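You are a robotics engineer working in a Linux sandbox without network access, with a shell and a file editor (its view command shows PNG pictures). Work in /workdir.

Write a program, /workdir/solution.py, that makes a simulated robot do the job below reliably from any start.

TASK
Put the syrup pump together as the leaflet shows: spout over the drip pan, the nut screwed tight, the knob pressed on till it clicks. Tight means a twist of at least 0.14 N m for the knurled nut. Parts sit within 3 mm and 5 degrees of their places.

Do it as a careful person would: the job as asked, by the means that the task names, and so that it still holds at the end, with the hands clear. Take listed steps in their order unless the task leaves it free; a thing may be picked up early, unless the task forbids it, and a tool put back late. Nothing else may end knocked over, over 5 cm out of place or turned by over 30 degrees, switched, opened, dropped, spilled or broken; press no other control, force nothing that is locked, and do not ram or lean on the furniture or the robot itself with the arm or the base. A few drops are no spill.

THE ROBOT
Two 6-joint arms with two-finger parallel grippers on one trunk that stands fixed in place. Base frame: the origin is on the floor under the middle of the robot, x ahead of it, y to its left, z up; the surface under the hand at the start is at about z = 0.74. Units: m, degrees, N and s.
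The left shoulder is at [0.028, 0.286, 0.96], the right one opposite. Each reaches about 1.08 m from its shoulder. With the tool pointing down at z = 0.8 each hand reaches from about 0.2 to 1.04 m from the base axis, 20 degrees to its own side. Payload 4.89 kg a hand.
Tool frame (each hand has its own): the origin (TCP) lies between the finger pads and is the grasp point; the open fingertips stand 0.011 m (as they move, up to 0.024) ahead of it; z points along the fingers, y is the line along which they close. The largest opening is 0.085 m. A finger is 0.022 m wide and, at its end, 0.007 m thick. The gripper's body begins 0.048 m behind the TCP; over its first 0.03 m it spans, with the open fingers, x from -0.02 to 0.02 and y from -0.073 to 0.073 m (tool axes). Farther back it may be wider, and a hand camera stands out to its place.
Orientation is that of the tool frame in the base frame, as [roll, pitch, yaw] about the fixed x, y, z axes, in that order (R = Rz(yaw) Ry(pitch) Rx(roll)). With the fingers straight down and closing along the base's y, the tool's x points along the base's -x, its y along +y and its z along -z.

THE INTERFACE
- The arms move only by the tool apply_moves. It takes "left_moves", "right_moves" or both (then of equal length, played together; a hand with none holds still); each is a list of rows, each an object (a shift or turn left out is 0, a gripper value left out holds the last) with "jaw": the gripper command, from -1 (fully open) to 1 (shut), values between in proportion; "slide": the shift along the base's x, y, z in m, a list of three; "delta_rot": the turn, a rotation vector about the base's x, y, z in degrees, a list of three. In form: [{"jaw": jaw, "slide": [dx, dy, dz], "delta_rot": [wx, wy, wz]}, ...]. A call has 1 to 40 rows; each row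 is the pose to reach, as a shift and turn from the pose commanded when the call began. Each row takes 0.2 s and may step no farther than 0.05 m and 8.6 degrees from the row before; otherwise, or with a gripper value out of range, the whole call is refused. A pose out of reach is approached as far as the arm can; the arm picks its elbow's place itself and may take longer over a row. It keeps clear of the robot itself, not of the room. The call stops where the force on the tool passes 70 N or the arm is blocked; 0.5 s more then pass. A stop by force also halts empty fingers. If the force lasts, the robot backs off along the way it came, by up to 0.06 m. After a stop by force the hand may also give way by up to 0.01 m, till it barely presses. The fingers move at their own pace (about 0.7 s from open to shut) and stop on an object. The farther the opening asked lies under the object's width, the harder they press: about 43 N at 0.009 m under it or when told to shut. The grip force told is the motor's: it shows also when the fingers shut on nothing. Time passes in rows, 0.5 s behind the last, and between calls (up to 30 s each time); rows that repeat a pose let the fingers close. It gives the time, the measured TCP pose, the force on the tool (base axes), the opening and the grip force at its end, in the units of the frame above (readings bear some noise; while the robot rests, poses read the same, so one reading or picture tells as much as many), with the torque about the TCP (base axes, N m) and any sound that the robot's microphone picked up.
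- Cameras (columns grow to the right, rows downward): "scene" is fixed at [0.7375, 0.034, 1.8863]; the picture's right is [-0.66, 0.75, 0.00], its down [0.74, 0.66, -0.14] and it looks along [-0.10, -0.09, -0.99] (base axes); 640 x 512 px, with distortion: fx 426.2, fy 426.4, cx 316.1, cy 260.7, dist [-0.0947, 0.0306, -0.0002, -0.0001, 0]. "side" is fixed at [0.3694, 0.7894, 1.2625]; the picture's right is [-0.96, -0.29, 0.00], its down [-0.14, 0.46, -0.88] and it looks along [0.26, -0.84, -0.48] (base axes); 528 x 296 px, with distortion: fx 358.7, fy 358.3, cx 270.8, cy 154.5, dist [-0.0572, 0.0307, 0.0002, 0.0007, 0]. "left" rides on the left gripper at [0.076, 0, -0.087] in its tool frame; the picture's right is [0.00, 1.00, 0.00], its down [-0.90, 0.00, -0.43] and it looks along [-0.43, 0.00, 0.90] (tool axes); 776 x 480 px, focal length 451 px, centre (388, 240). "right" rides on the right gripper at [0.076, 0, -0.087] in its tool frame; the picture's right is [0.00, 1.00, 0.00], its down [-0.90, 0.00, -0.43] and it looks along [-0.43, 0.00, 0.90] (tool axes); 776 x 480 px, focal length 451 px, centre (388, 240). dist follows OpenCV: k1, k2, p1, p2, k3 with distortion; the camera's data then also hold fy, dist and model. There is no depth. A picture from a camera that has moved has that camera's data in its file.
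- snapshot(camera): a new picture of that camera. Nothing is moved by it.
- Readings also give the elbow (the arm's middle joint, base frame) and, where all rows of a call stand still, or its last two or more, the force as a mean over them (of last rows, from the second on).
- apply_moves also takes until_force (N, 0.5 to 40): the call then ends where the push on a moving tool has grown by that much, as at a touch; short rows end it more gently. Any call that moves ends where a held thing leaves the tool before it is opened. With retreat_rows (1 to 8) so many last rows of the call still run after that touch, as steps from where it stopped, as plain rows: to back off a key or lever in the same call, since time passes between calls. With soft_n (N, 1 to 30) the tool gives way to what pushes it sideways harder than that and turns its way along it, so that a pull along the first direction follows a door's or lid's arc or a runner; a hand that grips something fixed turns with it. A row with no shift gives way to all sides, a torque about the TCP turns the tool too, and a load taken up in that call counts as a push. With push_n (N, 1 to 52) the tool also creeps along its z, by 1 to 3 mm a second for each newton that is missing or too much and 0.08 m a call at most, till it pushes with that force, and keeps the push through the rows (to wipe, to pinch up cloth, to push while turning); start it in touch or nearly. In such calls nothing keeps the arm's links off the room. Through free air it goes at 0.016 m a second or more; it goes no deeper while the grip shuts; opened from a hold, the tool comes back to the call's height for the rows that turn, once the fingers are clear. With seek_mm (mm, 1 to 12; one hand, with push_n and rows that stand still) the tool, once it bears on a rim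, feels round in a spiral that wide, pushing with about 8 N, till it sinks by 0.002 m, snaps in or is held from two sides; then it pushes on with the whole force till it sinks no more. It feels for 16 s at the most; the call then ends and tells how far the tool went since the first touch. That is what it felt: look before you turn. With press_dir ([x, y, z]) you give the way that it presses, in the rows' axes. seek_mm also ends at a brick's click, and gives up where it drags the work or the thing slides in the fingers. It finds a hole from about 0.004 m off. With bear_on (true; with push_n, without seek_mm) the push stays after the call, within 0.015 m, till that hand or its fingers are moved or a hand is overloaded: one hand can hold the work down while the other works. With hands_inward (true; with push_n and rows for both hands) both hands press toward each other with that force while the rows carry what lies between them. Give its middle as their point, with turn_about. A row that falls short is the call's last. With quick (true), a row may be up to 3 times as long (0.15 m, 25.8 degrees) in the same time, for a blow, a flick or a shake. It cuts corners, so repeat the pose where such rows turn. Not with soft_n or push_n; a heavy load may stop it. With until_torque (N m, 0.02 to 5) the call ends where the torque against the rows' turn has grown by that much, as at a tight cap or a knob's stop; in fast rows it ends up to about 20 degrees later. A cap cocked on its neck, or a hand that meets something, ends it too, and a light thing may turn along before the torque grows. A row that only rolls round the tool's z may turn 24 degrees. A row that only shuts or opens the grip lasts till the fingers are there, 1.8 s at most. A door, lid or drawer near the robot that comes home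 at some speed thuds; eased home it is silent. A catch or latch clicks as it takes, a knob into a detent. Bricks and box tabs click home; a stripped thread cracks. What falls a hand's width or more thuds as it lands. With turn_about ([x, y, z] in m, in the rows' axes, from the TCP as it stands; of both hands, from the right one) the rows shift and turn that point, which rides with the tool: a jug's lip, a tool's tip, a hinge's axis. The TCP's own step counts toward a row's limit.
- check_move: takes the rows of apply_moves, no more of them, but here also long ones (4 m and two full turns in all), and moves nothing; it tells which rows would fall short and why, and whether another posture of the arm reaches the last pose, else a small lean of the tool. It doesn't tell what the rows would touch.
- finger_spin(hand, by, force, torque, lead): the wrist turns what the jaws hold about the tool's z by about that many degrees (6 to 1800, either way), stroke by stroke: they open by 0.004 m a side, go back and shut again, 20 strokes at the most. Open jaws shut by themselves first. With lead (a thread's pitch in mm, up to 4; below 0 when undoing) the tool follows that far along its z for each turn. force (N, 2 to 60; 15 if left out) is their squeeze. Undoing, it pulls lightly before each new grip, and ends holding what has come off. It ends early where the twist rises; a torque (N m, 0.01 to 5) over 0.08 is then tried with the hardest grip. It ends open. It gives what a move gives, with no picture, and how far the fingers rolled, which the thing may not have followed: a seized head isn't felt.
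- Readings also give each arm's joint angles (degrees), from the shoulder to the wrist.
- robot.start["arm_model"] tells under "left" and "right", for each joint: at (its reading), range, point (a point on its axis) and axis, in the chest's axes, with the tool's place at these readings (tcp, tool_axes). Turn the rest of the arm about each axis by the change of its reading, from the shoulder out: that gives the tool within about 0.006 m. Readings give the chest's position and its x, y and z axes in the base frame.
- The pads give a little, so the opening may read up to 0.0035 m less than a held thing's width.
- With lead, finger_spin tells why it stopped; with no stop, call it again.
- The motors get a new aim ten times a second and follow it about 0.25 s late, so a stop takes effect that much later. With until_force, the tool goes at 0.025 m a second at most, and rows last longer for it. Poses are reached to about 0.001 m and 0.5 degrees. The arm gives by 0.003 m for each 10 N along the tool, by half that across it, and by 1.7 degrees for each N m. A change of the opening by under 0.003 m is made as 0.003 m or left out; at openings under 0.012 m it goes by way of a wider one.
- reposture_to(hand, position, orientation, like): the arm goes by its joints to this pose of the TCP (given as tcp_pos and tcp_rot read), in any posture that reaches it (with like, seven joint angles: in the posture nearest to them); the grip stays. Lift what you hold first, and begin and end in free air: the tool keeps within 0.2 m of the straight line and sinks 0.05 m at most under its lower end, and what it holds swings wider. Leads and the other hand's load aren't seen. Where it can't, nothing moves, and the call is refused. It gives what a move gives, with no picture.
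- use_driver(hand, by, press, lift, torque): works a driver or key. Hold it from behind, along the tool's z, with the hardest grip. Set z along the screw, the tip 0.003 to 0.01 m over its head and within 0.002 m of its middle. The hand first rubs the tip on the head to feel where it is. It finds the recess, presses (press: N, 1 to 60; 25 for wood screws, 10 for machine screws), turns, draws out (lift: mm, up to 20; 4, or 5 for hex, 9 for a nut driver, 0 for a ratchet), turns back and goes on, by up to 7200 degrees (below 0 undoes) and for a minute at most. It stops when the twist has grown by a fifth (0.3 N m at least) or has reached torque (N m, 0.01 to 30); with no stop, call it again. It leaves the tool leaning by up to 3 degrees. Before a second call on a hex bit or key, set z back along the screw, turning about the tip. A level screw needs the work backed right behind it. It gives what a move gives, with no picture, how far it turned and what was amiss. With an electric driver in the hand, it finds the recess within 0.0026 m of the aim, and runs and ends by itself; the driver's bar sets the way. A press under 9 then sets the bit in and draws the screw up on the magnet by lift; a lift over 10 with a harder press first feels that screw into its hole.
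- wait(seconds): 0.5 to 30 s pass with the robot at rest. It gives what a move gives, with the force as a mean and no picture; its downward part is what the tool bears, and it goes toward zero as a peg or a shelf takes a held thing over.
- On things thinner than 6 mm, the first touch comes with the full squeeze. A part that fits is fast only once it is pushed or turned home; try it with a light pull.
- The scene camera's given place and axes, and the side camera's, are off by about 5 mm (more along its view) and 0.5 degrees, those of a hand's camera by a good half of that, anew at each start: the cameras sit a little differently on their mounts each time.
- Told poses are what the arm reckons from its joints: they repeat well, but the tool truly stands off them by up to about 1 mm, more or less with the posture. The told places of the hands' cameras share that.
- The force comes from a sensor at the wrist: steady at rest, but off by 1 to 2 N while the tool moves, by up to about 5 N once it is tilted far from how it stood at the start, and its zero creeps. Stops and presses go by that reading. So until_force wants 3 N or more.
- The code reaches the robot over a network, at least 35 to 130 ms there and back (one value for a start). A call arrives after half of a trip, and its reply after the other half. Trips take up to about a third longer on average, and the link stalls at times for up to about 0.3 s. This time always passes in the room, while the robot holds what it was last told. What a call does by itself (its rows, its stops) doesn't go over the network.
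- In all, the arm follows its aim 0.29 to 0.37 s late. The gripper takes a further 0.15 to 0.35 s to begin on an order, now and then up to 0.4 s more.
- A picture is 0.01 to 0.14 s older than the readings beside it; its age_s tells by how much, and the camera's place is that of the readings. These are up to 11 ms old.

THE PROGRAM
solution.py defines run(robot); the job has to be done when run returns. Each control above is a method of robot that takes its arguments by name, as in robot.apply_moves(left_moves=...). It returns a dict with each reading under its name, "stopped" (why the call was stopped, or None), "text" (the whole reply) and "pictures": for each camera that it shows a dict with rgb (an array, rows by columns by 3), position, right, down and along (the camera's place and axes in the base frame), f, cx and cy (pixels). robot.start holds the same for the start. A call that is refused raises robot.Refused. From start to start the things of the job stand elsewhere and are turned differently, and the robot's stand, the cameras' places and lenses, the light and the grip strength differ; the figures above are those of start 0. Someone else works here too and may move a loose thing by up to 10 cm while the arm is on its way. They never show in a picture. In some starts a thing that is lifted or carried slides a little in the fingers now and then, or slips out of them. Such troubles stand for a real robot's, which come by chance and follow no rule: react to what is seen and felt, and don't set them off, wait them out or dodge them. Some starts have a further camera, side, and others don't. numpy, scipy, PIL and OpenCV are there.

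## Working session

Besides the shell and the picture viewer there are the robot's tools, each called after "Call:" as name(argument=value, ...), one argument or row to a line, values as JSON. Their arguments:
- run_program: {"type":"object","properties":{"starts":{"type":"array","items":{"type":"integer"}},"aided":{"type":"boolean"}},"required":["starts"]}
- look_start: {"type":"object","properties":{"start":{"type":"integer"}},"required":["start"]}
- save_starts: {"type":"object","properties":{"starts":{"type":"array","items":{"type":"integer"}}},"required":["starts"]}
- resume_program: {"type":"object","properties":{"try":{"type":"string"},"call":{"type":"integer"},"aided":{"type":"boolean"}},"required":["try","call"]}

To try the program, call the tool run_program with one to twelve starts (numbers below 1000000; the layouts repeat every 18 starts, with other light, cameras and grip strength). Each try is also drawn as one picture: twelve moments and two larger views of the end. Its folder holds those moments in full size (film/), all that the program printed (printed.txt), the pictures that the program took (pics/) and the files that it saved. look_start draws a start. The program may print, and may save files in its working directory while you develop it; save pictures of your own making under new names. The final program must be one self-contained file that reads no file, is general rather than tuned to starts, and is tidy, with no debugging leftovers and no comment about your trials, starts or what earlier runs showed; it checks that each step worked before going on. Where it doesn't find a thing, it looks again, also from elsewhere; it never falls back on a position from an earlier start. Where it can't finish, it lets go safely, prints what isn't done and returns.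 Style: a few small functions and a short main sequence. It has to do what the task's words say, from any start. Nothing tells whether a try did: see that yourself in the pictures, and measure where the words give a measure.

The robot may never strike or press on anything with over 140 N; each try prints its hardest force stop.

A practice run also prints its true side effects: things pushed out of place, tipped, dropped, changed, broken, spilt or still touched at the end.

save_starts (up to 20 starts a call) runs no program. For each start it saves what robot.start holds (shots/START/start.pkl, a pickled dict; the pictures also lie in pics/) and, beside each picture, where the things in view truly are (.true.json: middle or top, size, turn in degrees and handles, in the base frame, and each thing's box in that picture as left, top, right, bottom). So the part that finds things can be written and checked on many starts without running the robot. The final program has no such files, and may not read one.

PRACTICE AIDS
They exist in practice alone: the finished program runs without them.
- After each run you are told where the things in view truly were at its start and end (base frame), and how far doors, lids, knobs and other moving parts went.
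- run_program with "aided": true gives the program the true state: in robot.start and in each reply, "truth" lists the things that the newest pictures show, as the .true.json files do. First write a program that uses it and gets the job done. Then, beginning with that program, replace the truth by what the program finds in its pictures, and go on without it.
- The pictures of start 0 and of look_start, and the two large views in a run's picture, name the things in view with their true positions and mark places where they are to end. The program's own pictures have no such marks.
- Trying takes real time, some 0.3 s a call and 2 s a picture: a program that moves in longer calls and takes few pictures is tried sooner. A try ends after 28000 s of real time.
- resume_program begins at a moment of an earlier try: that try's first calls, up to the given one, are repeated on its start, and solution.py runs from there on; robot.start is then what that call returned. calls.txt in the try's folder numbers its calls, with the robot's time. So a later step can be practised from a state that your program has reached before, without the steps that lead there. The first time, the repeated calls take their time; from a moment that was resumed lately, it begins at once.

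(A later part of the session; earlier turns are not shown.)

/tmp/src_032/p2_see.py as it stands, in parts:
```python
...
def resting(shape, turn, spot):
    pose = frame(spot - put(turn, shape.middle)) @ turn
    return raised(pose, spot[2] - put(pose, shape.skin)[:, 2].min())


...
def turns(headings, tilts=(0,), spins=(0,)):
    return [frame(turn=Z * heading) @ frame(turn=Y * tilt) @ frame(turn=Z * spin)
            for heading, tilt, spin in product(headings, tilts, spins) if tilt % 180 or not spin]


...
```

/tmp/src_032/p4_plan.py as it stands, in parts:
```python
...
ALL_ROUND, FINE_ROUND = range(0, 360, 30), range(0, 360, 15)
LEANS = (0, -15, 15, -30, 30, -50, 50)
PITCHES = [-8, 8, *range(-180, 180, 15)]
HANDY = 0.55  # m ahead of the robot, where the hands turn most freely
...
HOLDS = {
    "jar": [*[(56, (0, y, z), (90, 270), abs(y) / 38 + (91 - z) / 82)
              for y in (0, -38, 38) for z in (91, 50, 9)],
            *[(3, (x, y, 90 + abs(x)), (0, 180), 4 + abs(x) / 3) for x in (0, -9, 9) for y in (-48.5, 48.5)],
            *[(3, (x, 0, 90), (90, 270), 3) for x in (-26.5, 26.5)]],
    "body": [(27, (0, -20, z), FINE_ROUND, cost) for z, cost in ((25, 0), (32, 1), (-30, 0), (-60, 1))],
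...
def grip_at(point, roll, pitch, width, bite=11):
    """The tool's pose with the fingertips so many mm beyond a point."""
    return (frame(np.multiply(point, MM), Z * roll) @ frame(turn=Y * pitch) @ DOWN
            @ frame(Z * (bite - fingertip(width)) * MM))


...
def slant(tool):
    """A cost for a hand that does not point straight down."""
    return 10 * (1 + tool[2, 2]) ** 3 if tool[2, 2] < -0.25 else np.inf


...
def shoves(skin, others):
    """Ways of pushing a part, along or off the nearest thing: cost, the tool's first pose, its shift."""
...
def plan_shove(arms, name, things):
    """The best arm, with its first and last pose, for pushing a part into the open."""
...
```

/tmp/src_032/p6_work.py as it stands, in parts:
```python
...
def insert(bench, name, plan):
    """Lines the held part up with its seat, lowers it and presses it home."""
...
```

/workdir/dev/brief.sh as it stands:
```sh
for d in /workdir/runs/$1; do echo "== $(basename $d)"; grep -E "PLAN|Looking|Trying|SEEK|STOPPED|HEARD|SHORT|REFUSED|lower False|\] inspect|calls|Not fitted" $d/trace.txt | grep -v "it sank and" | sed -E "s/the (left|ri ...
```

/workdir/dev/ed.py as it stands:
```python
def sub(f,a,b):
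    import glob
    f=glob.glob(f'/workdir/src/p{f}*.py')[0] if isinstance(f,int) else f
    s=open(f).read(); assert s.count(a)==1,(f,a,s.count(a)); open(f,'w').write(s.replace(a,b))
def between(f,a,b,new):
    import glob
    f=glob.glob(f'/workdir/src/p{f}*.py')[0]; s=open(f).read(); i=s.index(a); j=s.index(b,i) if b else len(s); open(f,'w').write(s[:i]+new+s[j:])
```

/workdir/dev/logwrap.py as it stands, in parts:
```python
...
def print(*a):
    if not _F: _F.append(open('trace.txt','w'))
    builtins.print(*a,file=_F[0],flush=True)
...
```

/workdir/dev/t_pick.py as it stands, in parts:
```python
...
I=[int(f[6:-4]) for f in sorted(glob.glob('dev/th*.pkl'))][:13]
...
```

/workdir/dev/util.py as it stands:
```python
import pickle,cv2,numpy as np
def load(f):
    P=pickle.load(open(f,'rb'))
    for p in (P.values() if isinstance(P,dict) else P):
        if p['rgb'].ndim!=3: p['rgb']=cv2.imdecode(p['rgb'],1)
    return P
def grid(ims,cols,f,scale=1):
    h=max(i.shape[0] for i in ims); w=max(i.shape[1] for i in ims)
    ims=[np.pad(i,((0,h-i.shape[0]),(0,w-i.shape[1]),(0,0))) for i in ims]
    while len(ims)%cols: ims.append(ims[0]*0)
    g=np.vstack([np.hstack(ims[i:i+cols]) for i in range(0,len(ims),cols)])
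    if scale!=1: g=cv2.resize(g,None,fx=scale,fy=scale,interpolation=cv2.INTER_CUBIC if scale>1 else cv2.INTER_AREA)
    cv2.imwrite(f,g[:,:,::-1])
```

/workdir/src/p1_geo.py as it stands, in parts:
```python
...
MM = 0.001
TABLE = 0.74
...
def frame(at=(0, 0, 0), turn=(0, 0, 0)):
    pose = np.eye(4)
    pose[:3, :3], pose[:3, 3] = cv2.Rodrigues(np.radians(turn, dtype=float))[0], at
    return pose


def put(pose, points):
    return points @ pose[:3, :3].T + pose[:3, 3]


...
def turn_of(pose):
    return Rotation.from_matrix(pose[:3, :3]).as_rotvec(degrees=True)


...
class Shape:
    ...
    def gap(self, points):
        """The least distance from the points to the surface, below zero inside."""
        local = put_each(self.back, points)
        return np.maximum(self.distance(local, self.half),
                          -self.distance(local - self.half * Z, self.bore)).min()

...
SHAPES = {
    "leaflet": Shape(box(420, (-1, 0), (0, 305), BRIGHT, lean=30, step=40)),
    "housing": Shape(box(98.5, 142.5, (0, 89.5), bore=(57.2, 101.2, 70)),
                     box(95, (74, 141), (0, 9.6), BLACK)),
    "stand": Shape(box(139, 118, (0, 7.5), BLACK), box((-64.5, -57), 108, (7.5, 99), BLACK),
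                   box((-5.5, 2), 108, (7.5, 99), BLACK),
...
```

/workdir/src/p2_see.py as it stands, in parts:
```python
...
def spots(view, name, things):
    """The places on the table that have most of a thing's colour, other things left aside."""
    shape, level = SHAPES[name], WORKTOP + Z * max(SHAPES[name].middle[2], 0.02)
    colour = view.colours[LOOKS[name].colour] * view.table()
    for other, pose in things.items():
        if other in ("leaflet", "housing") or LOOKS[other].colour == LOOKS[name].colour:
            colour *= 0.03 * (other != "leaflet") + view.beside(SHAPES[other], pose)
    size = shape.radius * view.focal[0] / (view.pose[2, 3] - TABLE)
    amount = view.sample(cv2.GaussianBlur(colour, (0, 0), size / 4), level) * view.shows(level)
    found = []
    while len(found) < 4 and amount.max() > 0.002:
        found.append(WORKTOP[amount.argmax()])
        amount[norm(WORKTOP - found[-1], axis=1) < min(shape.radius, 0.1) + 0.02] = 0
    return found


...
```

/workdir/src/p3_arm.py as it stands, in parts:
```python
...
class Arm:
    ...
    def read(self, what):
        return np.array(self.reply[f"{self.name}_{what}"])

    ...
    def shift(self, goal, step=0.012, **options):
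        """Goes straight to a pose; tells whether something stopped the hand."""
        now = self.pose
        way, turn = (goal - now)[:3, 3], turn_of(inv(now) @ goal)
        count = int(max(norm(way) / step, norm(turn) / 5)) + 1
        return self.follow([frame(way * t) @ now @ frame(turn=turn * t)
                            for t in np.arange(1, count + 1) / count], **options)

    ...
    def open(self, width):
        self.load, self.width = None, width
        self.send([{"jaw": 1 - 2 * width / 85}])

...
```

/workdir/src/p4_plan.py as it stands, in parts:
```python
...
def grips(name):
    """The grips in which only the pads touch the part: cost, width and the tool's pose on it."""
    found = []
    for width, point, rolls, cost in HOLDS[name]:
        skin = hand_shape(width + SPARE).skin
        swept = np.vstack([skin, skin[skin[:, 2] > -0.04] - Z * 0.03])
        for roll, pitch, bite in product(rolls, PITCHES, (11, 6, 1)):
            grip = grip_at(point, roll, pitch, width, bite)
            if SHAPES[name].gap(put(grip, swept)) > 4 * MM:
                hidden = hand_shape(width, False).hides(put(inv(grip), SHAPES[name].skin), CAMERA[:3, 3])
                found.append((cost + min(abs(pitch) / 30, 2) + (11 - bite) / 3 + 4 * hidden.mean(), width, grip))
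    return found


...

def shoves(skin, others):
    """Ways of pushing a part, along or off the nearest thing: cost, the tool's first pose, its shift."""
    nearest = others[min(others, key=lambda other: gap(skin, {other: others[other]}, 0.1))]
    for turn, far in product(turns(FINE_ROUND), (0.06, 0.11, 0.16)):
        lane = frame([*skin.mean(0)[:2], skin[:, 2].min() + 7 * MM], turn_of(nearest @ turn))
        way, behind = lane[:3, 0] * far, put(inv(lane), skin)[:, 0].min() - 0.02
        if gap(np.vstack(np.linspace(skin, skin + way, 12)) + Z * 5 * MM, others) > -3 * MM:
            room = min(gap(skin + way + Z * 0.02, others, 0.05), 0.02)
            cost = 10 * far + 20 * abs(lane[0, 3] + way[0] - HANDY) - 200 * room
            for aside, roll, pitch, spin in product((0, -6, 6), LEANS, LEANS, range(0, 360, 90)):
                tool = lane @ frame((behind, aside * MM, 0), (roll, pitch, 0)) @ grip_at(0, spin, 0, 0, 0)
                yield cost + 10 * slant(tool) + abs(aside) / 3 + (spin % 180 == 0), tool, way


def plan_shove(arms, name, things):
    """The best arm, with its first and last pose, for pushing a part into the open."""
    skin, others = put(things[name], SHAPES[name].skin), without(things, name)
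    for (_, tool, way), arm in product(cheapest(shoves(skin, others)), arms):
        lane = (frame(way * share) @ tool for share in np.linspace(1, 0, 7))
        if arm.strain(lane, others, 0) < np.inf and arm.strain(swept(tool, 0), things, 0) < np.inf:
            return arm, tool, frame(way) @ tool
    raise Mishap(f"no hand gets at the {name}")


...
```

```bash
cd /workdir && cat src/p5*.py
```

```text
# ---------------------------------------------------------------- keeping track of the things

# A part goes `depth` mm into the mouth of its base; the last `tight` mm are a close fit, and
# within the last `safe` mm it may be let go. It is felt in with `touch` N and pressed with `force`.
Step = namedtuple("Step", "base mouth depth tight safe touch force spins")
STEPS = {
    "jar": Step("housing", (0, 0, 91), 70, 70, 40, 6, 8, (0, 180)),
    "body": Step("jar", (0, 0, 100), 84.4, 6, 5, 6, 6, [0]),
    "plunger": Step("body", (0, -20, 44.7), 64.7, 64.7, 59, 17, 25, ALL_ROUND),
    "nut": Step("plunger", (0, 0, 115), 62, 48, 40, 5, 3, ALL_ROUND),
    "knob": Step("plunger", (0, 0, 115), 12, 12, 7, 6, 40, ALL_ROUND),
}


def alike(name, pose):
    """The poses that differ from one only by the part's symmetry."""
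    return [pose @ frame(turn=Z * spin) for spin in STEPS[name].spins]


class Bench:
    """The arms, and where each thing was last seen."""

    def __init__(self, robot):
        self.robot, self.arms = robot, [Arm(robot, "left"), Arm(robot, "right")]
        self.things, self.fitted, self.scene_error, self.scene = {}, [], np.eye(4), None

    def park(self, but=None):
        for arm in self.arms:
            if arm is not but:
                arm.travel(arm.home, self.things)

    def look_from(self, arm, pose):
        self.park(but=arm)
        while arm.clearance(arm.joints(pose), self.things, arm.width, arm.load) < 0.02:
            pose = raised(pose, 0.02)
        arm.travel(pose, self.things)
        return arm.look()

    def overviews(self):
        """Pictures of the table: from the scene camera, then from the hands."""
        self.park()
        self.scene = View(self.robot.snapshot(camera="scene")["pictures"]["scene"])
        self.scene.pose = self.scene_error @ self.scene.pose
        self.scene.screens.append((SHOULDERS, np.eye(4), 0))
        yield self.scene
        for arm, x, y in product(self.arms, (0.35, 0.65), (0.5, 0.15)):
            yield self.look_from(arm, frame((x, -y * arm.side, 1.15)) @ DOWN)

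    def survey(self):
        """Keeps what still lies where it was, and seeks the rest."""
        view = next(self.overviews())
        for name, pose in without(self.things, *self.fitted).items():
            screens = screens_of(without(self.things, name))
            seen = fit([view], SHAPES[name], pose, LEVEL, (5, 3, 2, 1.5, 1), screens)
            if seen.share < FAINT or norm((seen.pose - pose)[:3, 3]) > 0.015:
                del self.things[name]
        for name in without(SHAPES, *self.things):
            for pose in guesses(view, name, self.things)[:1]:
                self.things[name] = pose

    def close_views(self, name, pose, side=(0, 0, 0)):
        self.things[name] = pose
        try:
            return [self.look_from(*where) for where in viewpoints(self.arms, name, self.things, side)]
        finally:
            del self.things[name]

    def remeasure(self, views, names, slack):
        for name in names:
            seen = refit(views, SHAPES[name], self.things[name], np.minimum(slack, LOOKS[name].slack),
                         screens_of(without(self.things, name)))
            if seen.share > (FAINT if name in self.fitted else LIKELY):
                self.things[name] = seen.pose

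    def sightings(self, name, known):
        """Follows one lead after another, and gives what close views show at each."""
        fresh = (pose for view in self.overviews() for pose in guesses(view, name, self.things))
        tried = []
        for lead in chain(known, fresh):
            spot = under(name, lead)
            if all(norm(spot - other) > 0.03 for other in tried):
                tried.append(spot)
                views = self.close_views(name, lead)
                yield recognise(views, name, spot, self.things), views

    def find_mouth(self, pose):
        """Looks at the four narrow sides of the jar, whose outlines are all alike."""
        middle = pose @ frame(SHAPES["jar"].middle)
        sides = [displaced(pose, middle, np.r_[0, 0, 0, X * angle]) for angle in range(0, 360, 90)]
        sides.sort(key=lambda side: side[2, 2])
        return max(sides, key=lambda side: openness(self.close_views("jar", side, side[:3, 2]), side))

    def locate(self, name):
        """Measures a thing and its neighbours from near by."""
        known, found = [self.things.pop(name)] if name in self.things else [], []
        for match, views in islice(self.sightings(name, known), 6):
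            if match.score > 0.7 * LOOKS[name].sure:
                found.append((-match.score, match.pose, views))
            if match.score > LOOKS[name].sure:
                break
        if not found:
            raise Mishap(f"the {name} is nowhere to be seen")
        _, pose, views = cheapest(found)[0]
        if name == "jar" and (pose[2, 2] < 0.9 or openness(views, pose) < 0.1):
            pose = self.find_mouth(pose)
        near = [other for other, place in without(self.things, *self.fitted).items()
                if gap(pose[None, :3, 3], {other: place}, 0.15) < 0]
        self.things[name] = pose
        self.remeasure(views, near, 6)

    def get_bearings(self):
        """Measures the housing, by it how far the scene camera is off, and then the stand."""
        self.survey()
        rough = self.things.get("housing")
        self.locate("housing")
        self.fitted = ["housing"]
        if rough is not None and norm((self.things["housing"] - rough)[:3, 3]) < 0.04:
            self.scene_error = frame((self.things["housing"] - rough)[:3, 3])
        self.things = {"housing": self.things["housing"]}
        self.survey()
        with suppress(Mishap):
            self.locate("stand")

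    def seat(self, name):
        step = STEPS[name]
        mouth = put(self.things[step.base], np.multiply(step.mouth, MM))
        sunk = step.depth * MM + SHAPES[name].skin[:, 2].min()
        return frame(mouth - Z * sunk, Z * turn_of(self.things["housing"]))

    def height(self, name):
        """How many mm a part stands over its seat; endless unless it is in line with it."""
        if name not in self.things:
            return np.inf
        off = inv(self.seat(name)) @ self.things[name]
        if norm(off[:2, 3]) > 6 * MM or off[2, 2] < 0.98 or off[2, 3] > STEPS[name].depth * MM:
            return np.inf
        return np.inf if name == "body" and off[0, 0] < 0.995 else off[2, 3] / MM

    def inspect(self, name):
        """Looks whether a part is in the pump, and tells how many mm it stands over its seat."""
        self.things.pop(name, None)
        depth, lean = STEPS[name].depth * MM, 2.5 if name == "plunger" else 0.5
        views = self.close_views(name, raised(self.seat(name), depth))
        poses = [raised(self.seat(name), height) for height in np.arange(0, depth, 0.01)]
        seen = best_of(refit(views, SHAPES[name], pose, (2, 2, 4, lean, lean, 1), screens_of(self.things), pose)
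                       for pose in poses)
        if seen.share > LIKELY:
            self.things[name] = seen.pose
            self.remeasure(views, [STEPS[name].base], (2, 2, 1, 0.2, 0.2, 1))
        return self.height(name)

    def sight(self, name, plan):
        """Measures a part's seat with the arm that is to fit it, in nearly the same posture."""
        arm, step, views = plan.arm, STEPS[name], []
        pose = raised(plan.goal @ plan.grip, (step.depth + 45) * MM)
        for side in (-0.08, 0.08):
            views.append(self.look_from(arm, pose @ frame(Y * side)))
            if arm.load:
                views[-1].screens.append((SHAPES[name], arm.held, 3 * MM))
        self.remeasure(views, [step.base], (2, 2, 1, 0.2, 0.2, 1))

    def in_the_way(self, name):
        """The loose parts that lie over a part or over its seat."""
        def room(pose, other, heights):
            path = np.vstack([put(raised(pose, height), SHAPES[name].skin) for height in heights])
            return gap(path, {other: self.things[other]})
        pose, lift = self.things[name], np.arange(0, 0.2, 0.004)
        return [other for other in without(self.things, name, "leaflet", "stand", *self.fitted)
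                if room(self.seat(name), other, lift) < 3 * MM
                or room(pose, other, lift) < min(room(pose, other, [0]), 0) - 2 * MM]

    def free_spot(self, name, pose):
        """A handy place on the table with room all round."""
        skins = [put(place, SHAPES[other].skin) for other, place in without(self.things, name).items()]
        room = KDTree(np.vstack(skins)[:, :2]).query(WORKTOP[:, :2])[0]
        off_table = (self.scene.sample(self.scene.table(), WORKTOP) == 0) | ~self.scene.shows(WORKTOP)
        room = np.minimum(room, KDTree(WORKTOP[off_table]).query(WORKTOP)[0] + 0.04)
        way = norm(WORKTOP - under(name, pose), axis=1)
        return WORKTOP[np.argmax(np.minimum(room, 0.19) - way / 20 - abs(WORKTOP[:, 0] - HANDY) / 8)]

    def plan_fitting(self, name, things):
        seats = [(0, seat) for seat in alike(name, self.seat(name))]
        return plan_move(self.arms, name, things, seats, (STEPS[name].depth + 10) * MM)

    def plan_aside(self, name):
        """A move to a free place, where the part lies as well as can be for fitting it later."""
        spot, goals = self.free_spot(name, self.things[name]), []
        for place in (resting(SHAPES[name], turn, spot) for turn in RESTS[name]):
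            later = self.plan_fitting(name, {**self.things, name: place}).cost if self.due(name) else 0
            cost = min(later, 30 - 10 * place[2, 2]) + 2 * place[0, 2]
            goals += [(cost, goal) for goal in alike(name, place)]
        return plan_move(self.arms, name, self.things, goals, 0.05)

    def due(self, name):
        return STEPS[name].base in self.fitted
```

```bash
cd /workdir && cat src/p6*.py
```

```text
# ---------------------------------------------------------------- the work

TIGHT = 0.28  # N m, twice the least twist asked for
SEATED = 4.5  # mm over its seat that a fitted part may seem to stand, the cameras' error included
ATTEMPTS = 10
DOWNWARD = {"press_dir": [0, 0, -1]}


def approach(bench, arm, tool, width):
    bench.park(but=arm)
    arm.open(width)
    arm.travel(tool @ STAND_OFF, bench.things)


def shove(bench, name):
    """Pushes a part that no grip fits out into the open, with shut fingers."""
    arm, start, end = plan_shove(bench.arms, name, bench.things)
    approach(bench, arm, start, 0)
    if not arm.shift(start, 4 * MM, until_force=4):
        arm.shift(end, 4 * MM, until_force=4)
        arm.shift(start)
    arm.let_go()


def take(bench, name, plan):
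    """Picks a part up, after a last look that it is still there."""
    arm, pose = plan.arm, bench.things[name]
    approach(bench, arm, pose @ plan.grip, plan.width + SPARE)
    seen = refit([arm.look()], SHAPES[name], pose, (1.5, 1.5, 0.3, 0.3, 0.3, 1),
                 screens_of(without(bench.things, name)))
    if seen.share < FAINT or norm((seen.pose - pose)[:3, 3]) > 6 * MM:
        raise Mishap(f"the {name} has been moved")
    tool = seen.pose @ plan.grip
    arm.shift(tool @ frame(-Z * 0.05))
    if arm.shift(tool, 4 * MM, until_force=5) or abs(arm.shut() - plan.width) > 2.5:
        arm.let_go()
        raise Mishap(f"the fingers missed the {name}")
    arm.width, arm.load = plan.width, Load(name, inv(plan.grip), seen.pose)
    del bench.things[name]
    if name == "plunger" and pose[2, 2] > 0.95:  # leaning, it would jam in its socket
        lean = np.degrees(np.cross(pose[:3, 2], Z))
        arm.shift(displaced(tool, frame(put(pose, Z * 0.01)), np.r_[0, 0, 1, lean]), 3 * MM)
    arm.shift(raised(arm.pose, 0.05), 5 * MM)
    arm.check_load(bench.things)


def put_down(bench, arm, place):
    """Lowers the part in a hand till it stands, and lets it go."""
    arm.travel(arm.holding(place, 100), bench.things)
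    arm.shift(arm.holding(place, -30), 4 * MM, until_force=4)
    release(bench, arm)


def release(bench, arm):
    bench.things[arm.load.name] = arm.held
    arm.let_go()


def straighten(arm, seat):
    """Swings a long part upright, about its foot in the hole."""
    foot = raised(seat, (arm.held - seat)[2, 3])
    lean = np.degrees(np.cross((arm.held - foot)[:3, 3], Z) / (arm.pose - foot)[2, 3])
    tool = displaced(arm.pose, frame(foot[:3, 3]), np.r_[0, 0, 0, lean])
    arm.shift(tool)
    arm.load = arm.load._replace(pose=inv(tool) @ foot)


def lower(bench, arm, seat, step):
    """Feels the held part into its seat; tells whether it is in far enough to be let go."""
    def height():
        return (arm.held - seat)[2, 3] / MM

    arm.check_load(bench.things)
    arm.shift(arm.holding(seat, step.depth + 8))
    if arm.shift(arm.holding(seat, step.tight + 8), 4 * MM, until_force=5):
        return False
    for _ in range(3):
        arm.poise(arm.holding(seat, step.tight + 4))
        if arm.check_load(bench.things) < 1.5:
            break
    arm.press(arm.holding(seat, step.tight - 7), step.touch)
    if height() > max(step.tight - 5, step.safe):
        arm.send([{"slide": [0, 0, 0]}] * 2, push_n=step.touch + 3, seek_mm=4, **DOWNWARD)
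        if arm.load.name == "plunger" and height() < step.safe:
            straighten(arm, seat)
    arm.shift(raised(arm.pose, -max(height() - 3, 0) * MM), 2 * MM, until_force=step.touch)
    return height() < step.safe


def insert(bench, name, plan):
    """Lines the held part up with its seat, lowers it and presses it home."""
    arm, step = plan.arm, STEPS[name]
    for _ in range(4):
        seat = min(alike(name, bench.seat(name)), key=lambda pose: norm(pose - plan.goal))
        if arm.strain([arm.holding(seat, step.depth)], {}, arm.width) == np.inf:
            break
        arm.travel(arm.holding(seat, step.depth + 20), bench.things)
        if lower(bench, arm, seat, step):
            arm.press(arm.holding(seat, -3), step.force)
            return release(bench, arm)
        arm.shift(raised(arm.pose, (step.depth + 15) * MM - (arm.held - seat)[2, 3]), 4 * MM)
        bench.sight(name, plan)
    raise Mishap(f"the {name} does not go in")


@contextmanager
def hand_round(bench, name, height):
    """Keeps open fingers round a part in the pump; gives the arm and its run of grips there."""
    place = frame(bench.things[name][:3, 3] + Z * height * MM)
    arm, run = plan_strokes(bench.arms, place, without(bench.things, name, "plunger"))
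    approach(bench, arm, run[0], ROOMY)
    try:
        if arm.shift(run[0], 4 * MM, until_force=5):
            raise Mishap(f"the fingers missed the {name}")
        yield arm, run
    finally:
        arm.let_go()


def stroke(arm, axis, angle):
    """Turns the nut clockwise by up to an angle; tells whether it has come tight."""
    slack = arm.read("moment")[2]
    if abs(arm.shut() - 37.5) > 2.5:
        raise Mishap("the fingers missed the nut")
    about = {"turn_about": [*(axis - arm.pose[:2, 3]), 0]}
    rows = [{"delta_rot": [0, 0, -turn]} for turn in range(8, angle - 23, 8)]
    if arm.send(rows, push_n=5, until_torque=0.15, **about, **DOWNWARD):
        for _ in range(9):
            arm.send([{"delta_rot": [0, 0, -3]}], **about)
            if arm.read("moment")[2] - slack > TIGHT:
                return True
    return False


def screw(bench):
    """Screws the nut down, stroke by stroke; tells whether it has come tight."""
    with hand_round(bench, "nut", 12) as (arm, run):
        for _ in range(2500 // (8 * len(run) - 32)):
            if stroke(arm, bench.things["nut"][:2, 3], 8 * len(run) - 8):
                return True
            arm.open(ROOMY)
            sunk = arm.pose[2, 3] - run[0][2, 3]
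            turned = np.argmin([abs(arm.joints(tool) - arm.joints(arm.pose)).max() for tool in run])
            arm.follow([raised(tool, sunk) for tool in run[turned::-1]])
    return False


def push_home(bench, name):
    """Centres a part that stands proud by gripping it from two sides in turn, and presses it down."""
    with hand_round(bench, name, HOLDS[name][0][1][2]) as (arm, run):
        arm.shut()
        arm.open(ROOMY)
        arm.follow(run[:12])
        arm.poise(run[:12][-1])
        arm.shut()
        arm.press(raised(arm.pose, -(bench.height(name) + 4) * MM), STEPS[name].force + 10)
    return True


def next_move(bench, name):
    """The part to move now, and how: to its seat if that can be done, or else something aside."""
    movers = bench.in_the_way(name)
    if not movers:
        plan = bench.plan_fitting(name, bench.things)
        if plan.arm:
            return name, plan, True
        loose = [other for other in without(bench.things, name, *bench.fitted) if other in STEPS]
        movers = [other for other in loose if bench.plan_fitting(name, without(bench.things, other)).arm]
        skin = put(bench.things[name], SHAPES[name].skin)
        movers += [name, *(other for other in loose if gap(skin, {other: bench.things[other]}) < 0.05)]
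    for mover in movers:
        if mover != name:
            bench.locate(mover)
        plan = bench.plan_aside(mover)
        if plan.arm:
            return mover, plan, False
    return name, NO_PLAN, False


def fetch(bench, name):
    """Fits a loose part, or first moves what hinders that; tells whether it went to the pump."""
    bench.survey()
    bench.locate(name)
    mover, plan, to_seat = next_move(bench, name)
    if to_seat:
        bench.sight(name, plan)
        take(bench, name, plan)
        try:
            insert(bench, name, plan)
        except Dropped as trouble:
            print("Looking whether it fell into its seat:", trouble)
    elif plan.arm:
        take(bench, mover, plan)
        put_down(bench, plan.arm, plan.goal)
    else:
        shove(bench, mover)
    return to_seat


def advance(bench, name):
    """Does the next thing that a part needs; tells whether it is now seen to be fitted."""
    if bench.height(name) > (SEATED if name in ("jar", "body") else STEPS[name].depth):
        if not fetch(bench, name):
            return False
        fast = name != "nut"
    else:
        fast = screw(bench) if name == "nut" else push_home(bench, name)
    if name == "knob":
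        fast = any(arm.clicked() for arm in bench.arms)
    return bool(bench.inspect(name) < SEATED and fast)


def free_hands(bench):
    """Puts a part that is still in a hand back where it was, or else on a free spot."""
    for arm in (arm for arm in bench.arms if arm.load):
        name, _, place = arm.load
        way = [] if place is None else swept(arm.holding(place, 0), 0.1)
        if not way or arm.strain(way, bench.things, arm.width + SPARE) == np.inf:
            place = resting(SHAPES[name], arm.held, bench.free_spot(name, arm.held))
        put_down(bench, arm, place)


def persist(bench, action, *arguments):
    """Repeats an action, with the hands emptied first, till it tells that it is done."""
    for _ in range(ATTEMPTS):
        try:
            free_hands(bench)
            if action(bench, *arguments) is not False:
                return True
        except (Mishap, bench.robot.Refused) as trouble:
            print("Trying again:", trouble)
    return False


def run(robot):
    bench = Bench(robot)
    if persist(bench, Bench.get_bearings):
        for name in STEPS:
            if not persist(bench, advance, name):
                break
            bench.fitted.append(name)
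    persist(bench, Bench.park)
    missing = without(STEPS, *bench.fitted)
    print(f"Not fitted: {', '.join(missing)}." if missing else "The pump is put together.")
```

```bash
cd /workdir && cat dev/t_pick.py; echo ------; cat dev/t_shove.py; echo ------; cat dev/t_drop.py; echo -----; cat dev/build.sh dev/buildf.sh dev/b2.sh; cat dev/ed.py; ls; ls runs 2>/dev/null | tail -5
```

```text
"""random dropped poses: is there any pick? draws the ones without"""
exec(open('/workdir/dev/lib.py').read())
class R: pass
FALLS={'jar':[(0,0),(90,0),(90,90),(180,0)],'body':[(79,0),(79,180)],'plunger':[(90,0)],'nut':[(0,0),(180,0),(90,0)],'knob':[(0,0),(58,0),(180,0)]}
I=[int(f[6:-4]) for f in sorted(glob.glob('dev/th*.pkl'))][:13]
r=R(); r.start=pickle.load(open(f'shots/0/start.pkl','rb')); b=Bench(r)
def scene(n,k):
    rng=np.random.default_rng(k); i=I[k%len(I)]; b.things=pickle.load(open(f'dev/th{i}.pkl','rb')); b.fitted=['housing']
    for m in STEPS:
        if m==n: break
        b.things[m]=b.seat(m); b.fitted.append(m)
    p0,p1=under(n,b.things[n]),under(n,b.seat(n)); tilt,spin=FALLS[n][k%len(FALLS[n])]
    b.things={m:b.things[m] for m in ['leaflet','stand']+b.fitted}
    while 1:
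        spot=p0+(p1-p0)*rng.uniform(0,1)+np.r_[rng.normal(size=2)*.06,0]
        T=resting(SHAPES[n],turns([rng.uniform(0,360)],[tilt],[spin])[0],spot)
        if gap(put(T,SHAPES[n].skin),b.things)<0: T=raised(T,.0098)
        if min(gap(put(raised(T,h),SHAPES[n].skin),b.things) for h in np.arange(0,.3,.01))>0: return T,dict(b.things),tilt
def job(a):
    n,k=a; T,th,tilt=scene(n,k)
    for c,w,g in cheapest(grips(n)):
        if slant(T@g)<np.inf and any(arm.strain(swept(T@g,.05),th,w+SPARE)<np.inf for arm in b.arms): return None
    im=np.zeros((300,300,3),np.uint8); c=put(T,SHAPES[n].middle)
    for m,p in {**th,n:T}.items():
        for q in put(p,SHAPES[m].edges[:,:3]): cv2.circle(im,(int(150-(q[1]-c[1])*900),int(150-(q[0]-c[0])*900)),1,(255,80,80) if m==n else (int(80+min(175,(q[2]-.74)*1200)),)*3,-1)
    return label(im,f'{k} t{tilt} x{c[0]:.2f}')
exec(os.environ.get('MOD',''))
ims=[]
for n in sys.argv[1].split(','):
    grips(n); r=[x for x in Pool(2).map(job,[(n,k) for k in range(int(sys.argv[2]))],1) if x is not None]; print(n,len(grips(n)),'fails',len(r),flush=True); ims+=r
grid(ims,7,'pics/a.png')
------
"""drops without a pick: does shoving help?"""
src=open('/workdir/dev/t_pick.py').read(); exec(src[:src.index('def job')])
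def pick(n,T,th): return any(slant(T@g)<np.inf and any(arm.strain(swept(T@g,.05),th,w+SPARE)<np.inf for arm in b.arms) for c,w,g in cheapest(grips(n)))
def job(a):
    n,k=a; T,th,tilt=scene(n,k)
    if pick(n,T,th): return None
    im=np.zeros((300,300,3),np.uint8); c=put(T,SHAPES[n].middle); px=lambda q:(int(150-(q[1]-c[1])*800),int(150-(q[0]-c[0])*800))
    for m,p in {**th,n:T}.items():
        for q in put(p,SHAPES[m].edges[:,:3]): cv2.circle(im,px(q),1,(255,80,80) if m==n else (int(80+min(175,(q[2]-.74)*1200)),)*3,-1)
    ok=0; t=time.time()
    for j in (1,2):
        try: arm,s,e=plan_shove(b.arms,n,{**th,n:T})
        except Mishap: break
        cv2.arrowedLine(im,px(put(s,Z*.024)),px(put(e,Z*.024)),(0,255,0),1); cv2.line(im,px(put(s,np.array([0,-.013,.024]))),px(put(s,np.array([0,.013,.024]))),(255,255,0),2); cv2.line(im,px(put(s,Z*.024)),px(put(s,-Z*.1)),(0,255,255),1)
        T=frame((e-s)[:3,3])@T
        if pick(n,T,th): ok=j; break
    print(n,k,ok,round(time.time()-t),'s',flush=True)
    return label(im,f'{k} t{tilt} x{c[0]:.2f} ok{ok}')
exec(os.environ.get("MOD",""))
ims=[]
for n in sys.argv[1].split(','):
    grips(n); ims+=[x for x in Pool(2).map(job,[(n,k) for k in range(int(sys.argv[2]))],1) if x is not None]
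grid(ims,6,'pics/a.png')
------
"""random dropped poses: can the planner recover?"""
exec(open('/workdir/dev/lib.py').read())
class R: pass
FALLS={'jar':[(0,0),(90,0),(90,90),(180,0)],'body':[(79,0),(79,180)],'plunger':[(90,0)],'nut':[(0,0),(180,0),(90,0)],'knob':[(0,0),(58,0),(180,0)]}
tl=lambda T:np.degrees(np.arccos(np.clip(T[2,2],-1,1)))
def job(a):
    n,k=a; rng=np.random.default_rng(k); i=I[k%len(I)]
    r=R(); r.start=pickle.load(open(f'shots/{i}/start.pkl','rb')); b=Bench(r); b.things=pickle.load(open(f'dev/th{i}.pkl','rb')); b.fitted=['housing']
    b.scene=View(snaps(loadlog([x for x in glob.glob('runs/01[23]_*') if int(x[-2:])%18==i][0][5:]))[2][3]); b.locate=lambda n:None
    for m in STEPS:
        if m==n: break
        b.things[m]=b.seat(m); b.fitted.append(m)
    p0,p1=under(n,b.things[n]),under(n,b.seat(n)); tilt,spin=FALLS[n][k%len(FALLS[n])]
    while 1:
        spot=p0+(p1-p0)*rng.uniform(0,1)+np.r_[rng.normal(size=2)*.06,0]
        T=resting(SHAPES[n],turns([rng.uniform(0,360)],[tilt],[spin])[0],spot)
        if gap(put(T,SHAPES[n].skin),without(b.things,n))<0: T=raised(T,.0098)
        if min(gap(put(raised(T,h),SHAPES[n].skin),without(b.things,n)) for h in np.arange(0,.3,.01))>0: break
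    b.things[n]=T; o=f'{n} k{k} L{i} tilt {tilt}/{spin} at {(spot[:2]*1000).round()} gap {gap(put(T,SHAPES[n].skin),without(b.things,n))*1000:.0f}:'; t=time.time(); ok=False
    for _ in range(5):
        try: m,p,s=next_move(b,n)
        except Mishap: o+=" NONE"; break
        if not p.arm: o+=" SHOVE"; break
        o+=f" [{m if m!=n else ''} {p.cost:.0f} {p.arm.name[0]} w{p.width} lean {180-tl(b.things[m]@p.grip):.0f}/{180-tl(p.goal@p.grip):.0f} -> {'SEAT' if s else round(tl(p.goal))}]"
        if s: ok=True; break
        T=p.goal; t2=round(tl(T))
        if m in('nut','knob','plunger'):
            if m=='knob' and 58<t2<90: t2=58
            T=resting(SHAPES[m],turns([np.degrees(np.arctan2(T[1,2],T[0,2]))*(t2%180>0)],[t2])[0],under(m,T))
        b.things[m]=T
    print(('ok  ' if ok else 'FAIL'),o,f'{time.time()-t:.0f}s',flush=True); return ok
I=[int(f[6:-4]) for f in sorted(glob.glob('dev/th*.pkl'))][:13]
for n in sys.argv[1].split(','):
    t=time.time(); print(n,len(grips(n)),'grips',round(time.time()-t),'s',flush=True)
    K=range(int(sys.argv[2])) if len(sys.argv)==3 else map(int,sys.argv[3:])
    r=Pool(2).map(job,[(n,k) for k in K],1); print(n,sum(r),'/',len(r),flush=True)
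-----
cd /workdir; cat src/p[1-9]*.py dev/trace.py dev/logwrap.py > solution.py; python3 -c "import solution" && wc -l src/*.py | tail -1; rm -rf __pycache__
cd /workdir; sh dev/build.sh; sed "s/PARTS/'$1'.split(',')/" dev/fault.py >> solution.py
sh /workdir/dev/brief.sh "$1" | grep -v -E "PLAN .* seat [0-9]\.|HEARD: (snap|thud)|inspect .* -> -?[012]\.[0-9]$|inspect \('nut',\) -> ([789]|1[01])\.|the held thing left|^calls|-> inf"
def sub(f,a,b):
    import glob
    f=glob.glob(f'/workdir/src/p{f}*.py')[0] if isinstance(f,int) else f
    s=open(f).read(); assert s.count(a)==1,(f,a,s.count(a)); open(f,'w').write(s.replace(a,b))
def between(f,a,b,new):
    import glob
    f=glob.glob(f'/workdir/src/p{f}*.py')[0]; s=open(f).read(); i=s.index(a); j=s.index(b,i) if b else len(s); open(f,'w').write(s[:i]+new+s[j:])
dev
pics
runs
shots
solution.py
src
start0
033_start145
033_start146
033_start147
033_start148
033_start149
```

```bash
cd /workdir && export OMP_NUM_THREADS=1 OPENBLAS_NUM_THREADS=1; cat dev/lib.py | head -30; time python3 dev/t_pick.py plunger,body,nut,knob,jar 60
```

```text
import sys,glob,time,json,os; sys.path.insert(0,'/workdir/dev')
from util import *
for _f in sorted(glob.glob('/workdir/src/p[1-9]*.py')): exec(compile(open(_f).read(),_f,'exec'))
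np.set_printoptions(suppress=True,precision=3,linewidth=170)
def draw(view,items,crop=None,size=600):
    P=[view.outline(s,T)[1] for s,T in items]
    if crop is None: lo=np.zeros(2,int); hi=np.array(view.rgb.shape[1::-1])
    else:
        a=np.vstack(P); lo=np.maximum(a.min(0)-crop,0).astype(int); hi=(a.max(0)+crop).astype(int)
    s=size/max(hi-lo); im=cv2.resize(view.rgb[lo[1]:hi[1],lo[0]:hi[0]],None,fx=s,fy=s,interpolation=2)
    for k,p in enumerate(P):
        for u in p: cv2.circle(im,tuple(int(c) for c in np.round(((u-lo+.5)*s-.5)*16)),10,[(0,255,0),(255,0,255),(0,255,255),(255,255,0)][k%4],-1,cv2.LINE_AA,4)
    return im
def label(im,t): cv2.putText(im,str(t),(5,22),0,.7,(255,60,60),2); return im
def truth(i): return {t['name']:t for t in json.load(open(glob.glob(f'/workdir/shots/{i%18}/pics/*scene*.true.json')[0]))['things']}
def desc(T): return f"{np.round(T[:3,3]*1000,1)} yaw {np.degrees(np.arctan2(T[1,0],T[0,0])):.1f} tilt {np.degrees(np.arccos(np.clip(T[2,2],-1,1))):.1f}"
NAMES={'jar':'syrup jar','body':'pump body','plunger':'plunger','nut':'knurled nut','knob':'pump knob','stand':'pump stand'}
def loadlog(run):
    d=glob.glob(f'/workdir/runs/{run}')[0]; L=pickle.load(open(d+'/log.pkl','rb'))
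    for l in L:
        for p in l[2]['pictures'].values(): p['rgb']=cv2.imdecode(p['rgb'],1)
    return L
def snaps(L): return [(i,l[3],n,p) for i,l in enumerate(L) if l[0]=='snapshot' for n,p in l[2]['pictures'].items()]
def tool_of(r,h):
    return frame(r[h+'_tcp_pos'],Rotation.from_euler('xyz',r[h+'_tcp_rot'],degrees=True).as_rotvec(degrees=True))
def six(T): return np.r_[T[:3,3]*1000,turn_of(T)].round(2)
def logged(runs,name,pick=lambda tag,nv:True):
    """(run, call, tag, views, pose, guess, share, truth) of logged fits"""
    for run in sorted(sum([glob.glob('/workdir/runs/'+r) for r in runs],[])):
        if not os.path.exists(run+'/fits.pkl'): continue
plunger 8016 fails 5
body 2862 fails 1
nut 1872 fails 3
knob 936 fails 5
jar 1104 fails 3
real	1m44.002s
user	2m51.118s
sys	0m0.504s
```

```bash
cd /workdir && export OMP_NUM_THREADS=1 OPENBLAS_NUM_THREADS=1; cp -r src /tmp/src_033b; cat dev/t_bite.py | head -40; python3 - <<'E'
import sys; sys.path.insert(0,'dev')
from ed import *
sub(4,'product(rolls, PITCHES, (11, 6, 1))','product(rolls, PITCHES, bites)')
sub(4,'''    found = []
    for width, point, rolls, cost in HOLDS[name]:''','''    found, bites = [], (11, 6, 1 if name in ("nut", "knob") else 3.5)
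    for width, point, rolls, cost in HOLDS[name]:''')
E
time python3 dev/t_pick.py plunger,body,jar 60
```

```text
import glob,re,collections,sys
o=collections.defaultdict(list)
for f in sorted(sum([glob.glob(f'/workdir/runs/{r}/trace.txt') for r in sys.argv[1:]],[])):
    T=re.split(r'PLAN (?=\w+ (?:seat|ASIDE))',open(f).read())[1:]
    for t in T:
        m=re.match(r'(\w+) (\w+) \S+ \w+ (\d+) \[(.*?)\] lean (\d+) (\d+)',t)
        if not m: continue
        p=list(map(float,m[4].split())); t=t.split('] locate')[0].split('  locate')[0]
        r='i' if 'DROPPED' in t else 'M' if 'missed the' in t and 'lower' not in t else 'S' if 'left the fingers' in t or 'left the tool' in t else 'v' if 'been moved' in t else '.'
        if r in 'iv': continue
        rad=round((p[0]**2+(p[1]+20*(m[1]=='body'))**2)**.5/2.5)*2.5
        o[(m[1],m[3],rad if m[1]!='jar' else 0,round(p[2]/5)*5 if m[1] in('nut','knob') else '', 'lean' if int(m[5])>12 else 'up')].append(r)
for k in sorted(o): print(*k,''.join(sorted(o[k])))
plunger 8016 fails 7
body 2845 fails 1
jar 1096 fails 3
real	1m30.613s
user	2m26.583s
sys	0m0.477s
```

```bash
cd /workdir && export OMP_NUM_THREADS=1 OPENBLAS_NUM_THREADS=1; sh dev/b2.sh '033_start143' | cut -c1-170 | head -60; sh dev/b2.sh '033_start147' | cut -c1-170 | head -70
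```

```text
== 033_start143
[43 136s] PLAN DROPPED jar [742.  41. 938.]
Looking whether it fell into its seat: the jar left the fingers
[87 224s] PLAN SHOVE jar
[138 348s] PLAN SHOVE jar
[197 516s] PLAN SHOVE jar
[283 866s] PLAN SHOVE jar
[368 1206s] PLAN SHOVE jar
[419 1339s] PLAN SHOVE jar
[460 1440s] PLAN SHOVE jar
[501 1516s] PLAN SHOVE jar
[542 1609s] PLAN SHOVE jar
Trying again: no hand gets at the jar
Not fitted: jar, body, plunger, nut, knob.
== 033_start147
[43 134s] PLAN DROPPED jar [836. 130. 934.]
Looking whether it fell into its seat: the jar left the fingers
[139 348s] PLAN DROPPED body [791. -70. 988.]
Looking whether it fell into its seat: the body left the fingers
[238 565s] PLAN DROPPED plunger [ 836.  -89. 1008.]
Looking whether it fell into its seat: the plunger left the fingers
[255 600s] PLAN SHOVE plunger
Trying again: no hand gets at the plunger
[263 642s] PLAN SHOVE plunger
Trying again: no hand gets at the plunger
[271 685s] PLAN SHOVE plunger
Trying again: no hand gets at the plunger
[279 727s] PLAN SHOVE plunger
Trying again: no hand gets at the plunger
[287 769s] PLAN SHOVE plunger
Trying again: no hand gets at the plunger
[295 812s] PLAN SHOVE plunger
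Trying again: no hand gets at the plunger
[303 854s] PLAN SHOVE plunger
Trying again: no hand gets at the plunger
[311 897s] PLAN SHOVE plunger
[416 1134s] PLAN DROPPED nut [ 863.  103. 1014.]
Looking whether it fell into its seat: the nut left the fingers
[545 1420s] PLAN DROPPED knob [ 911. -188. 1015.]
Looking whether it fell into its seat: the knob left the fingers
[601 1600s] PLAN SHOVE knob
Trying again: no hand gets at the knob
Trying again: the knob is nowhere to be seen
Trying again: the knob is nowhere to be seen
Trying again: the knob is nowhere to be seen
```

```bash
cd /workdir && grep -n -E "SHOVE|locate|truth" runs/033_start143/trace.txt | cut -c1-220 | head -60; ls runs/033_start143
```

```text
1:[9 32s]   locate 15.5 sh 0.76 moved 0.4mm 0.6d housing [685.7 -70.3 784.7] yaw 89.9 tilt 0.3
2:[9 32s]   locate 9.7 sh 0.67 moved 9.0mm 0.7d stand [ 756.4 -241.7  789.2] yaw -89.7 tilt 0.1 ERR [ 1.4 -1.7 -0.8] yaw -90.0 tilt 0
3:[9 32s]   locate 0.0 sh 0.28 moved 14.7mm 11.5d body [ 845.1 -161.5  816.8] yaw -161.6 tilt 76.8 ERR [ 11.1 -25.5   9.8] yaw -163.0 tilt 70
4:[17 70s]   locate 12.4 sh 0.69 moved 1.2mm 0.6d stand [ 755.5 -241.6  788.2] yaw -89.8 tilt 0.7 ERR [ 0.5 -1.6 -1.8] yaw -90.0 tilt 0
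5:[17 70s]   locate -0.6 sh 0.30 moved 9.8mm 17.4d body [ 838.1 -165.9  818.9] yaw -158.1 tilt 69.7 ERR [  4.1 -29.9  11.9] yaw -163.0 tilt 70
6:[17 70s]   locate 8.3 sh 0.71 moved 8.4mm 1.6d plunger [ 754.6 -289.2  805.9] yaw -160.0 tilt 0.2 ERR [-0.4 -1.2  0.9] yaw -90.0 tilt 0
7:[25 92s]   locate 11.6 sh 0.77 moved 0.2mm 0.1d jar [683.6 315.9 790.5] yaw 88.4 tilt 0.1 ERR [-0.4  0.9  0.5] yaw 89.0 tilt 0
17:[87 224s]   locate 11.4 sh 0.78 moved 0.0mm 0.1d jar [993.2 183.2 767.7] yaw -67.3 tilt 90.1 ERR [ 1.2  0.2 -0.3] yaw 58.0 tilt 90
18:[87 224s]   locate 3.1 sh 0.88 moved 4.5mm 0.2d leaflet [1022.6 -156.7  872.7] yaw 90.4 tilt 0.1
19:[87 224s] PLAN SHOVE jar
20:[138 348s]   locate 10.9 sh 0.78 moved 0.2mm 0.2d jar [1011.4  222.3  768. ] yaw -131.6 tilt 90.2 ERR [ 0.4  0.3 -0. ] yaw 56.0 tilt 90
21:[138 348s]   locate 3.6 sh 0.87 moved 1.9mm 0.1d leaflet [1021.3 -156.6  874.2] yaw 90.3 tilt 0.1
22:[138 348s] PLAN SHOVE jar
23:[197 516s]   locate 9.9 sh 0.73 moved 0.1mm 0.1d jar [1028.5  259.9  768.9] yaw 50.3 tilt 89.8 ERR [ 0.5 -0.1  0.9] yaw 54.0 tilt 90
24:[197 516s]   locate 10.4 sh 0.76 moved 0.0mm 0.0d jar [1028.8  260.   768.1] yaw -146.8 tilt 90.1 ERR [ 0.8 -0.   0.1] yaw 54.0 tilt 90
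25:[197 516s] PLAN SHOVE jar
26:[283 866s]   locate 9.7 sh 0.72 moved 0.6mm 0.4d jar [1043.9  298.5  768.6] yaw -81.4 tilt 90.0 ERR [-0.1  0.5  0.6] yaw 52.0 tilt 90
27:[283 866s]   locate 10.0 sh 0.73 moved 0.1mm 0.1d jar [1044.3  298.5  768.2] yaw -78.0 tilt 89.9 ERR [0.3 0.5 0.2] yaw 52.0 tilt 90
28:[283 866s]   locate 4.3 sh 0.56 moved 0.4mm 0.2d jar [ 745.4 -215.7  802.5] yaw 90.6 tilt 90.6 ERR [-298.6 -513.7   34.5] yaw 52.0 tilt 90
29:[283 866s]   locate 3.0 sh 0.46 moved 1.2mm 0.8d jar [363.9 400.4 796.9] yaw 118.9 tilt 101.5 ERR [-680.1  102.4   28.9] yaw 52.0 tilt 90
30:[283 866s]   locate 4.8 sh 0.61 moved 0.5mm 0.4d jar [ 739.2 -224.7  779.6] yaw -142.9 tilt 102.9 ERR [-304.8 -522.7   11.6] yaw 52.0 tilt 90
31:[283 866s]   locate 2.2 sh 0.48 moved 0.4mm 0.0d jar [ 941.4 -403.7  877.2] yaw 167.3 tilt 37.9 ERR [-102.6 -701.7  109.2] yaw 52.0 tilt 90
32:[283 866s] PLAN SHOVE jar
33:[368 1206s]   locate 9.2 sh 0.68 moved 0.1mm 0.2d jar [1057.9  331.5  768.4] yaw -18.2 tilt 89.8 ERR [0.9 0.5 0.4] yaw 56.0 tilt 90
34:[368 1206s]   locate 9.9 sh 0.70 moved 1.4mm 1.1d jar [1057.5  331.9  768.7] yaw -124.7 tilt 91.1 ERR [0.5 0.9 0.7] yaw 56.0 tilt 90
35:[368 1206s]   locate 4.5 sh 0.56 moved 0.6mm 0.1d jar [ 745.5 -216.5  802.5] yaw 90.2 tilt 90.7 ERR [-311.5 -547.5   34.5] yaw 56.0 tilt 90
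36:[368 1206s]   locate 4.1 sh 0.54 moved 0.6mm 0.1d jar [ 745.5 -217.4  802.1] yaw 90.3 tilt 178.9 ERR [-311.5 -548.4   34.1] yaw 56.0 tilt 90
37:[368 1206s]   locate 4.1 sh 0.53 moved 4.0mm 4.2d jar [ 745.4 -214.6  802.7] yaw -89.7 tilt 88.9 ERR [-311.6 -545.6   34.7] yaw 56.0 tilt 90
38:[368 1206s]   locate 5.7 sh 0.63 moved 1.1mm 0.3d jar [ 731.9 -241.1  782.6] yaw -1.5 tilt 109.8 ERR [-325.1 -572.1   14.6] yaw 56.0 tilt 90
39:[368 1206s] PLAN SHOVE jar
40:[419 1339s]   locate 10.1 sh 0.72 moved 1.2mm 0.7d jar [1075.8  369.1  768.9] yaw -108.5 tilt 90.7 ERR [0.8 0.1 0.9] yaw 54.0 tilt 90
41:[419 1339s] PLAN SHOVE jar
42:[460 1440s]   locate 10.1 sh 0.72 moved 0.3mm 0.0d jar [1094.2  405.9  769.4] yaw -111.0 tilt 90.7 ERR [0.2 0.9 1.4] yaw 53.0 tilt 90
43:[460 1440s] PLAN SHOVE jar
44:[501 1516s]   locate 10.3 sh 0.73 moved 1.0mm 0.7d jar [1112.2  441.3  768.8] yaw -107.3 tilt 90.7 ERR [1.2 0.3 0.8] yaw 51.0 tilt 90
45:[501 1516s] PLAN SHOVE jar
46:[542 1609s]   locate 10.2 sh 0.71 moved 1.1mm 0.9d jar [1140.7  413.   768.4] yaw -117.1 tilt 90.9 ERR [0.7 0.  0.4] yaw 163.0 tilt 90
47:[542 1609s] PLAN SHOVE jar
calls.txt
film
film.png
fits.pkl
log.pkl
pics
printed.txt
solution.py
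trace.txt
```

```bash
cd /workdir && export OMP_NUM_THREADS=1 OPENBLAS_NUM_THREADS=1; python3 - <<'E'
import sys; sys.path.insert(0,'dev')
from ed import *
between(4,'def shoves(','def plan_shove(','''def shoves(skin, others):
    """Ways of pushing a part, along or off the nearest thing: cost, the tool's first pose, its shift."""
    nearest = others[min(others, key=lambda other: gap(skin, {other: others[other]}, 0.1))]
    heights = 7 * MM, 0.7 * np.ptp(skin[:, 2])
    for turn, far, high in product(turns(FINE_ROUND), (0.06, 0.11, 0.16), heights):
        lane = frame([*skin.mean(0)[:2], skin[:, 2].min() + high], turn_of(nearest @ turn))
        way, behind = lane[:3, 0] * far, put(inv(lane), skin)[:, 0].min() - 0.02
        if gap(np.vstack(np.linspace(skin, skin + way, 12)) + Z * 5 * MM, others) > -3 * MM:
            room = min(gap(skin + way + Z * 0.02, others, 0.05), 0.02)
            cost = 10 * far + 50 * high + 20 * abs(lane[0, 3] + way[0] - HANDY) - 200 * room
            for aside, roll, pitch, spin in product((0, -6, 6), LEANS, LEANS, range(0, 360, 90)):
                tool = lane @ frame((behind, aside * MM, 0), (roll, pitch, 0)) @ grip_at(0, spin, 0, 0, 0)
                yield cost + 10 * slant(tool) + abs(aside) / 3 + (spin % 180 == 0), tool, way


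''')
E
cat > dev/t_far.py <<'E'
src=open('/workdir/dev/t_pick.py').read(); exec(src[:src.index('def job')])
th=pickle.load(open(f'dev/th{I[0]}.pkl','rb'))
print({k:(v[:3,3]*1000).round() for k,v in th.items()})
for x,y in ((.993,.383),(.9,.4),(1.05,.4),(.95,-.6)):
  for h in (58,148,238):
    T=resting(SHAPES['jar'],turns([h],[90],[0])[0],np.array([x,y,TABLE])); t=time.time()
    o={k:th[k] for k in ('housing','stand','leaflet')}
    try:
        arm,s,e=plan_shove(b.arms,'jar',{**o,'jar':T}); print(x,y,h,arm.name,(e-s)[:3,3],'z',s[2,3].round(3),'lean',np.degrees(np.arccos(-s[2,2])).round(),round(time.time()-t))
    except Mishap as m: print(x,y,h,m)
E
python3 dev/t_far.py; time python3 dev/t_shove.py plunger,knob,nut,jar 60
```

```text
{'leaflet': array([863., 131., 740.]), 'housing': array([619., -19., 740.]), 'stand': array([ 626., -213.,  740.]), 'jar': array([632., 137., 739.]), 'body': array([ 737., -400.,  771.]), 'plunger': array([ 644., -257.,  748.]), 'nut': array([514., 294., 740.]), 'knob': array([ 411., -365.,  740.])}
0.993 0.383 58 left [ 0.087 -0.067 -0.   ] z 0.768 lean 30.0 6
0.993 0.383 148 left [ 0.087 -0.067 -0.   ] z 0.768 lean 30.0 6
0.993 0.383 238 left [ 0.087 -0.067 -0.   ] z 0.768 lean 30.0 6
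0.9 0.4 58 left [-0.148 -0.062  0.   ] z 0.771 lean 15.0 4
0.9 0.4 148 left [-0.148 -0.062  0.   ] z 0.771 lean 15.0 4
0.9 0.4 238 left [-0.148 -0.062  0.   ] z 0.768 lean 30.0 4
1.05 0.4 58 left [ 0.037 -0.047  0.   ] z 0.77 lean 21.0 4
1.05 0.4 148 left [ 0.037 -0.047  0.   ] z 0.77 lean 21.0 4
1.05 0.4 238 left [ 0.037 -0.047  0.   ] z 0.77 lean 21.0 4
0.95 -0.6 58 right [-0.139 -0.08  -0.   ] z 0.768 lean 30.0 4
0.95 -0.6 148 right [-0.139 -0.08  -0.   ] z 0.768 lean 30.0 5
0.95 -0.6 238 right [-0.139 -0.08  -0.   ] z 0.768 lean 30.0 3
plunger 1 2 15 s
plunger 20 0 41 s
plunger 35 0 32 s
plunger 36 1 4 s
plunger 51 1 5 s
plunger 57 1 2 s
plunger 39 2 53 s
knob 4 1 3 s
knob 5 1 3 s
knob 31 1 9 s
knob 35 1 1 s
knob 10 1 31 s
nut 5 1 3 s
nut 21 1 4 s
nut 14 1 7 s
jar 1 1 3 s
jar 5 1 4 s
jar 45 1 3 s
real	3m28.498s
user	6m6.197s
sys	0m0.529s
```

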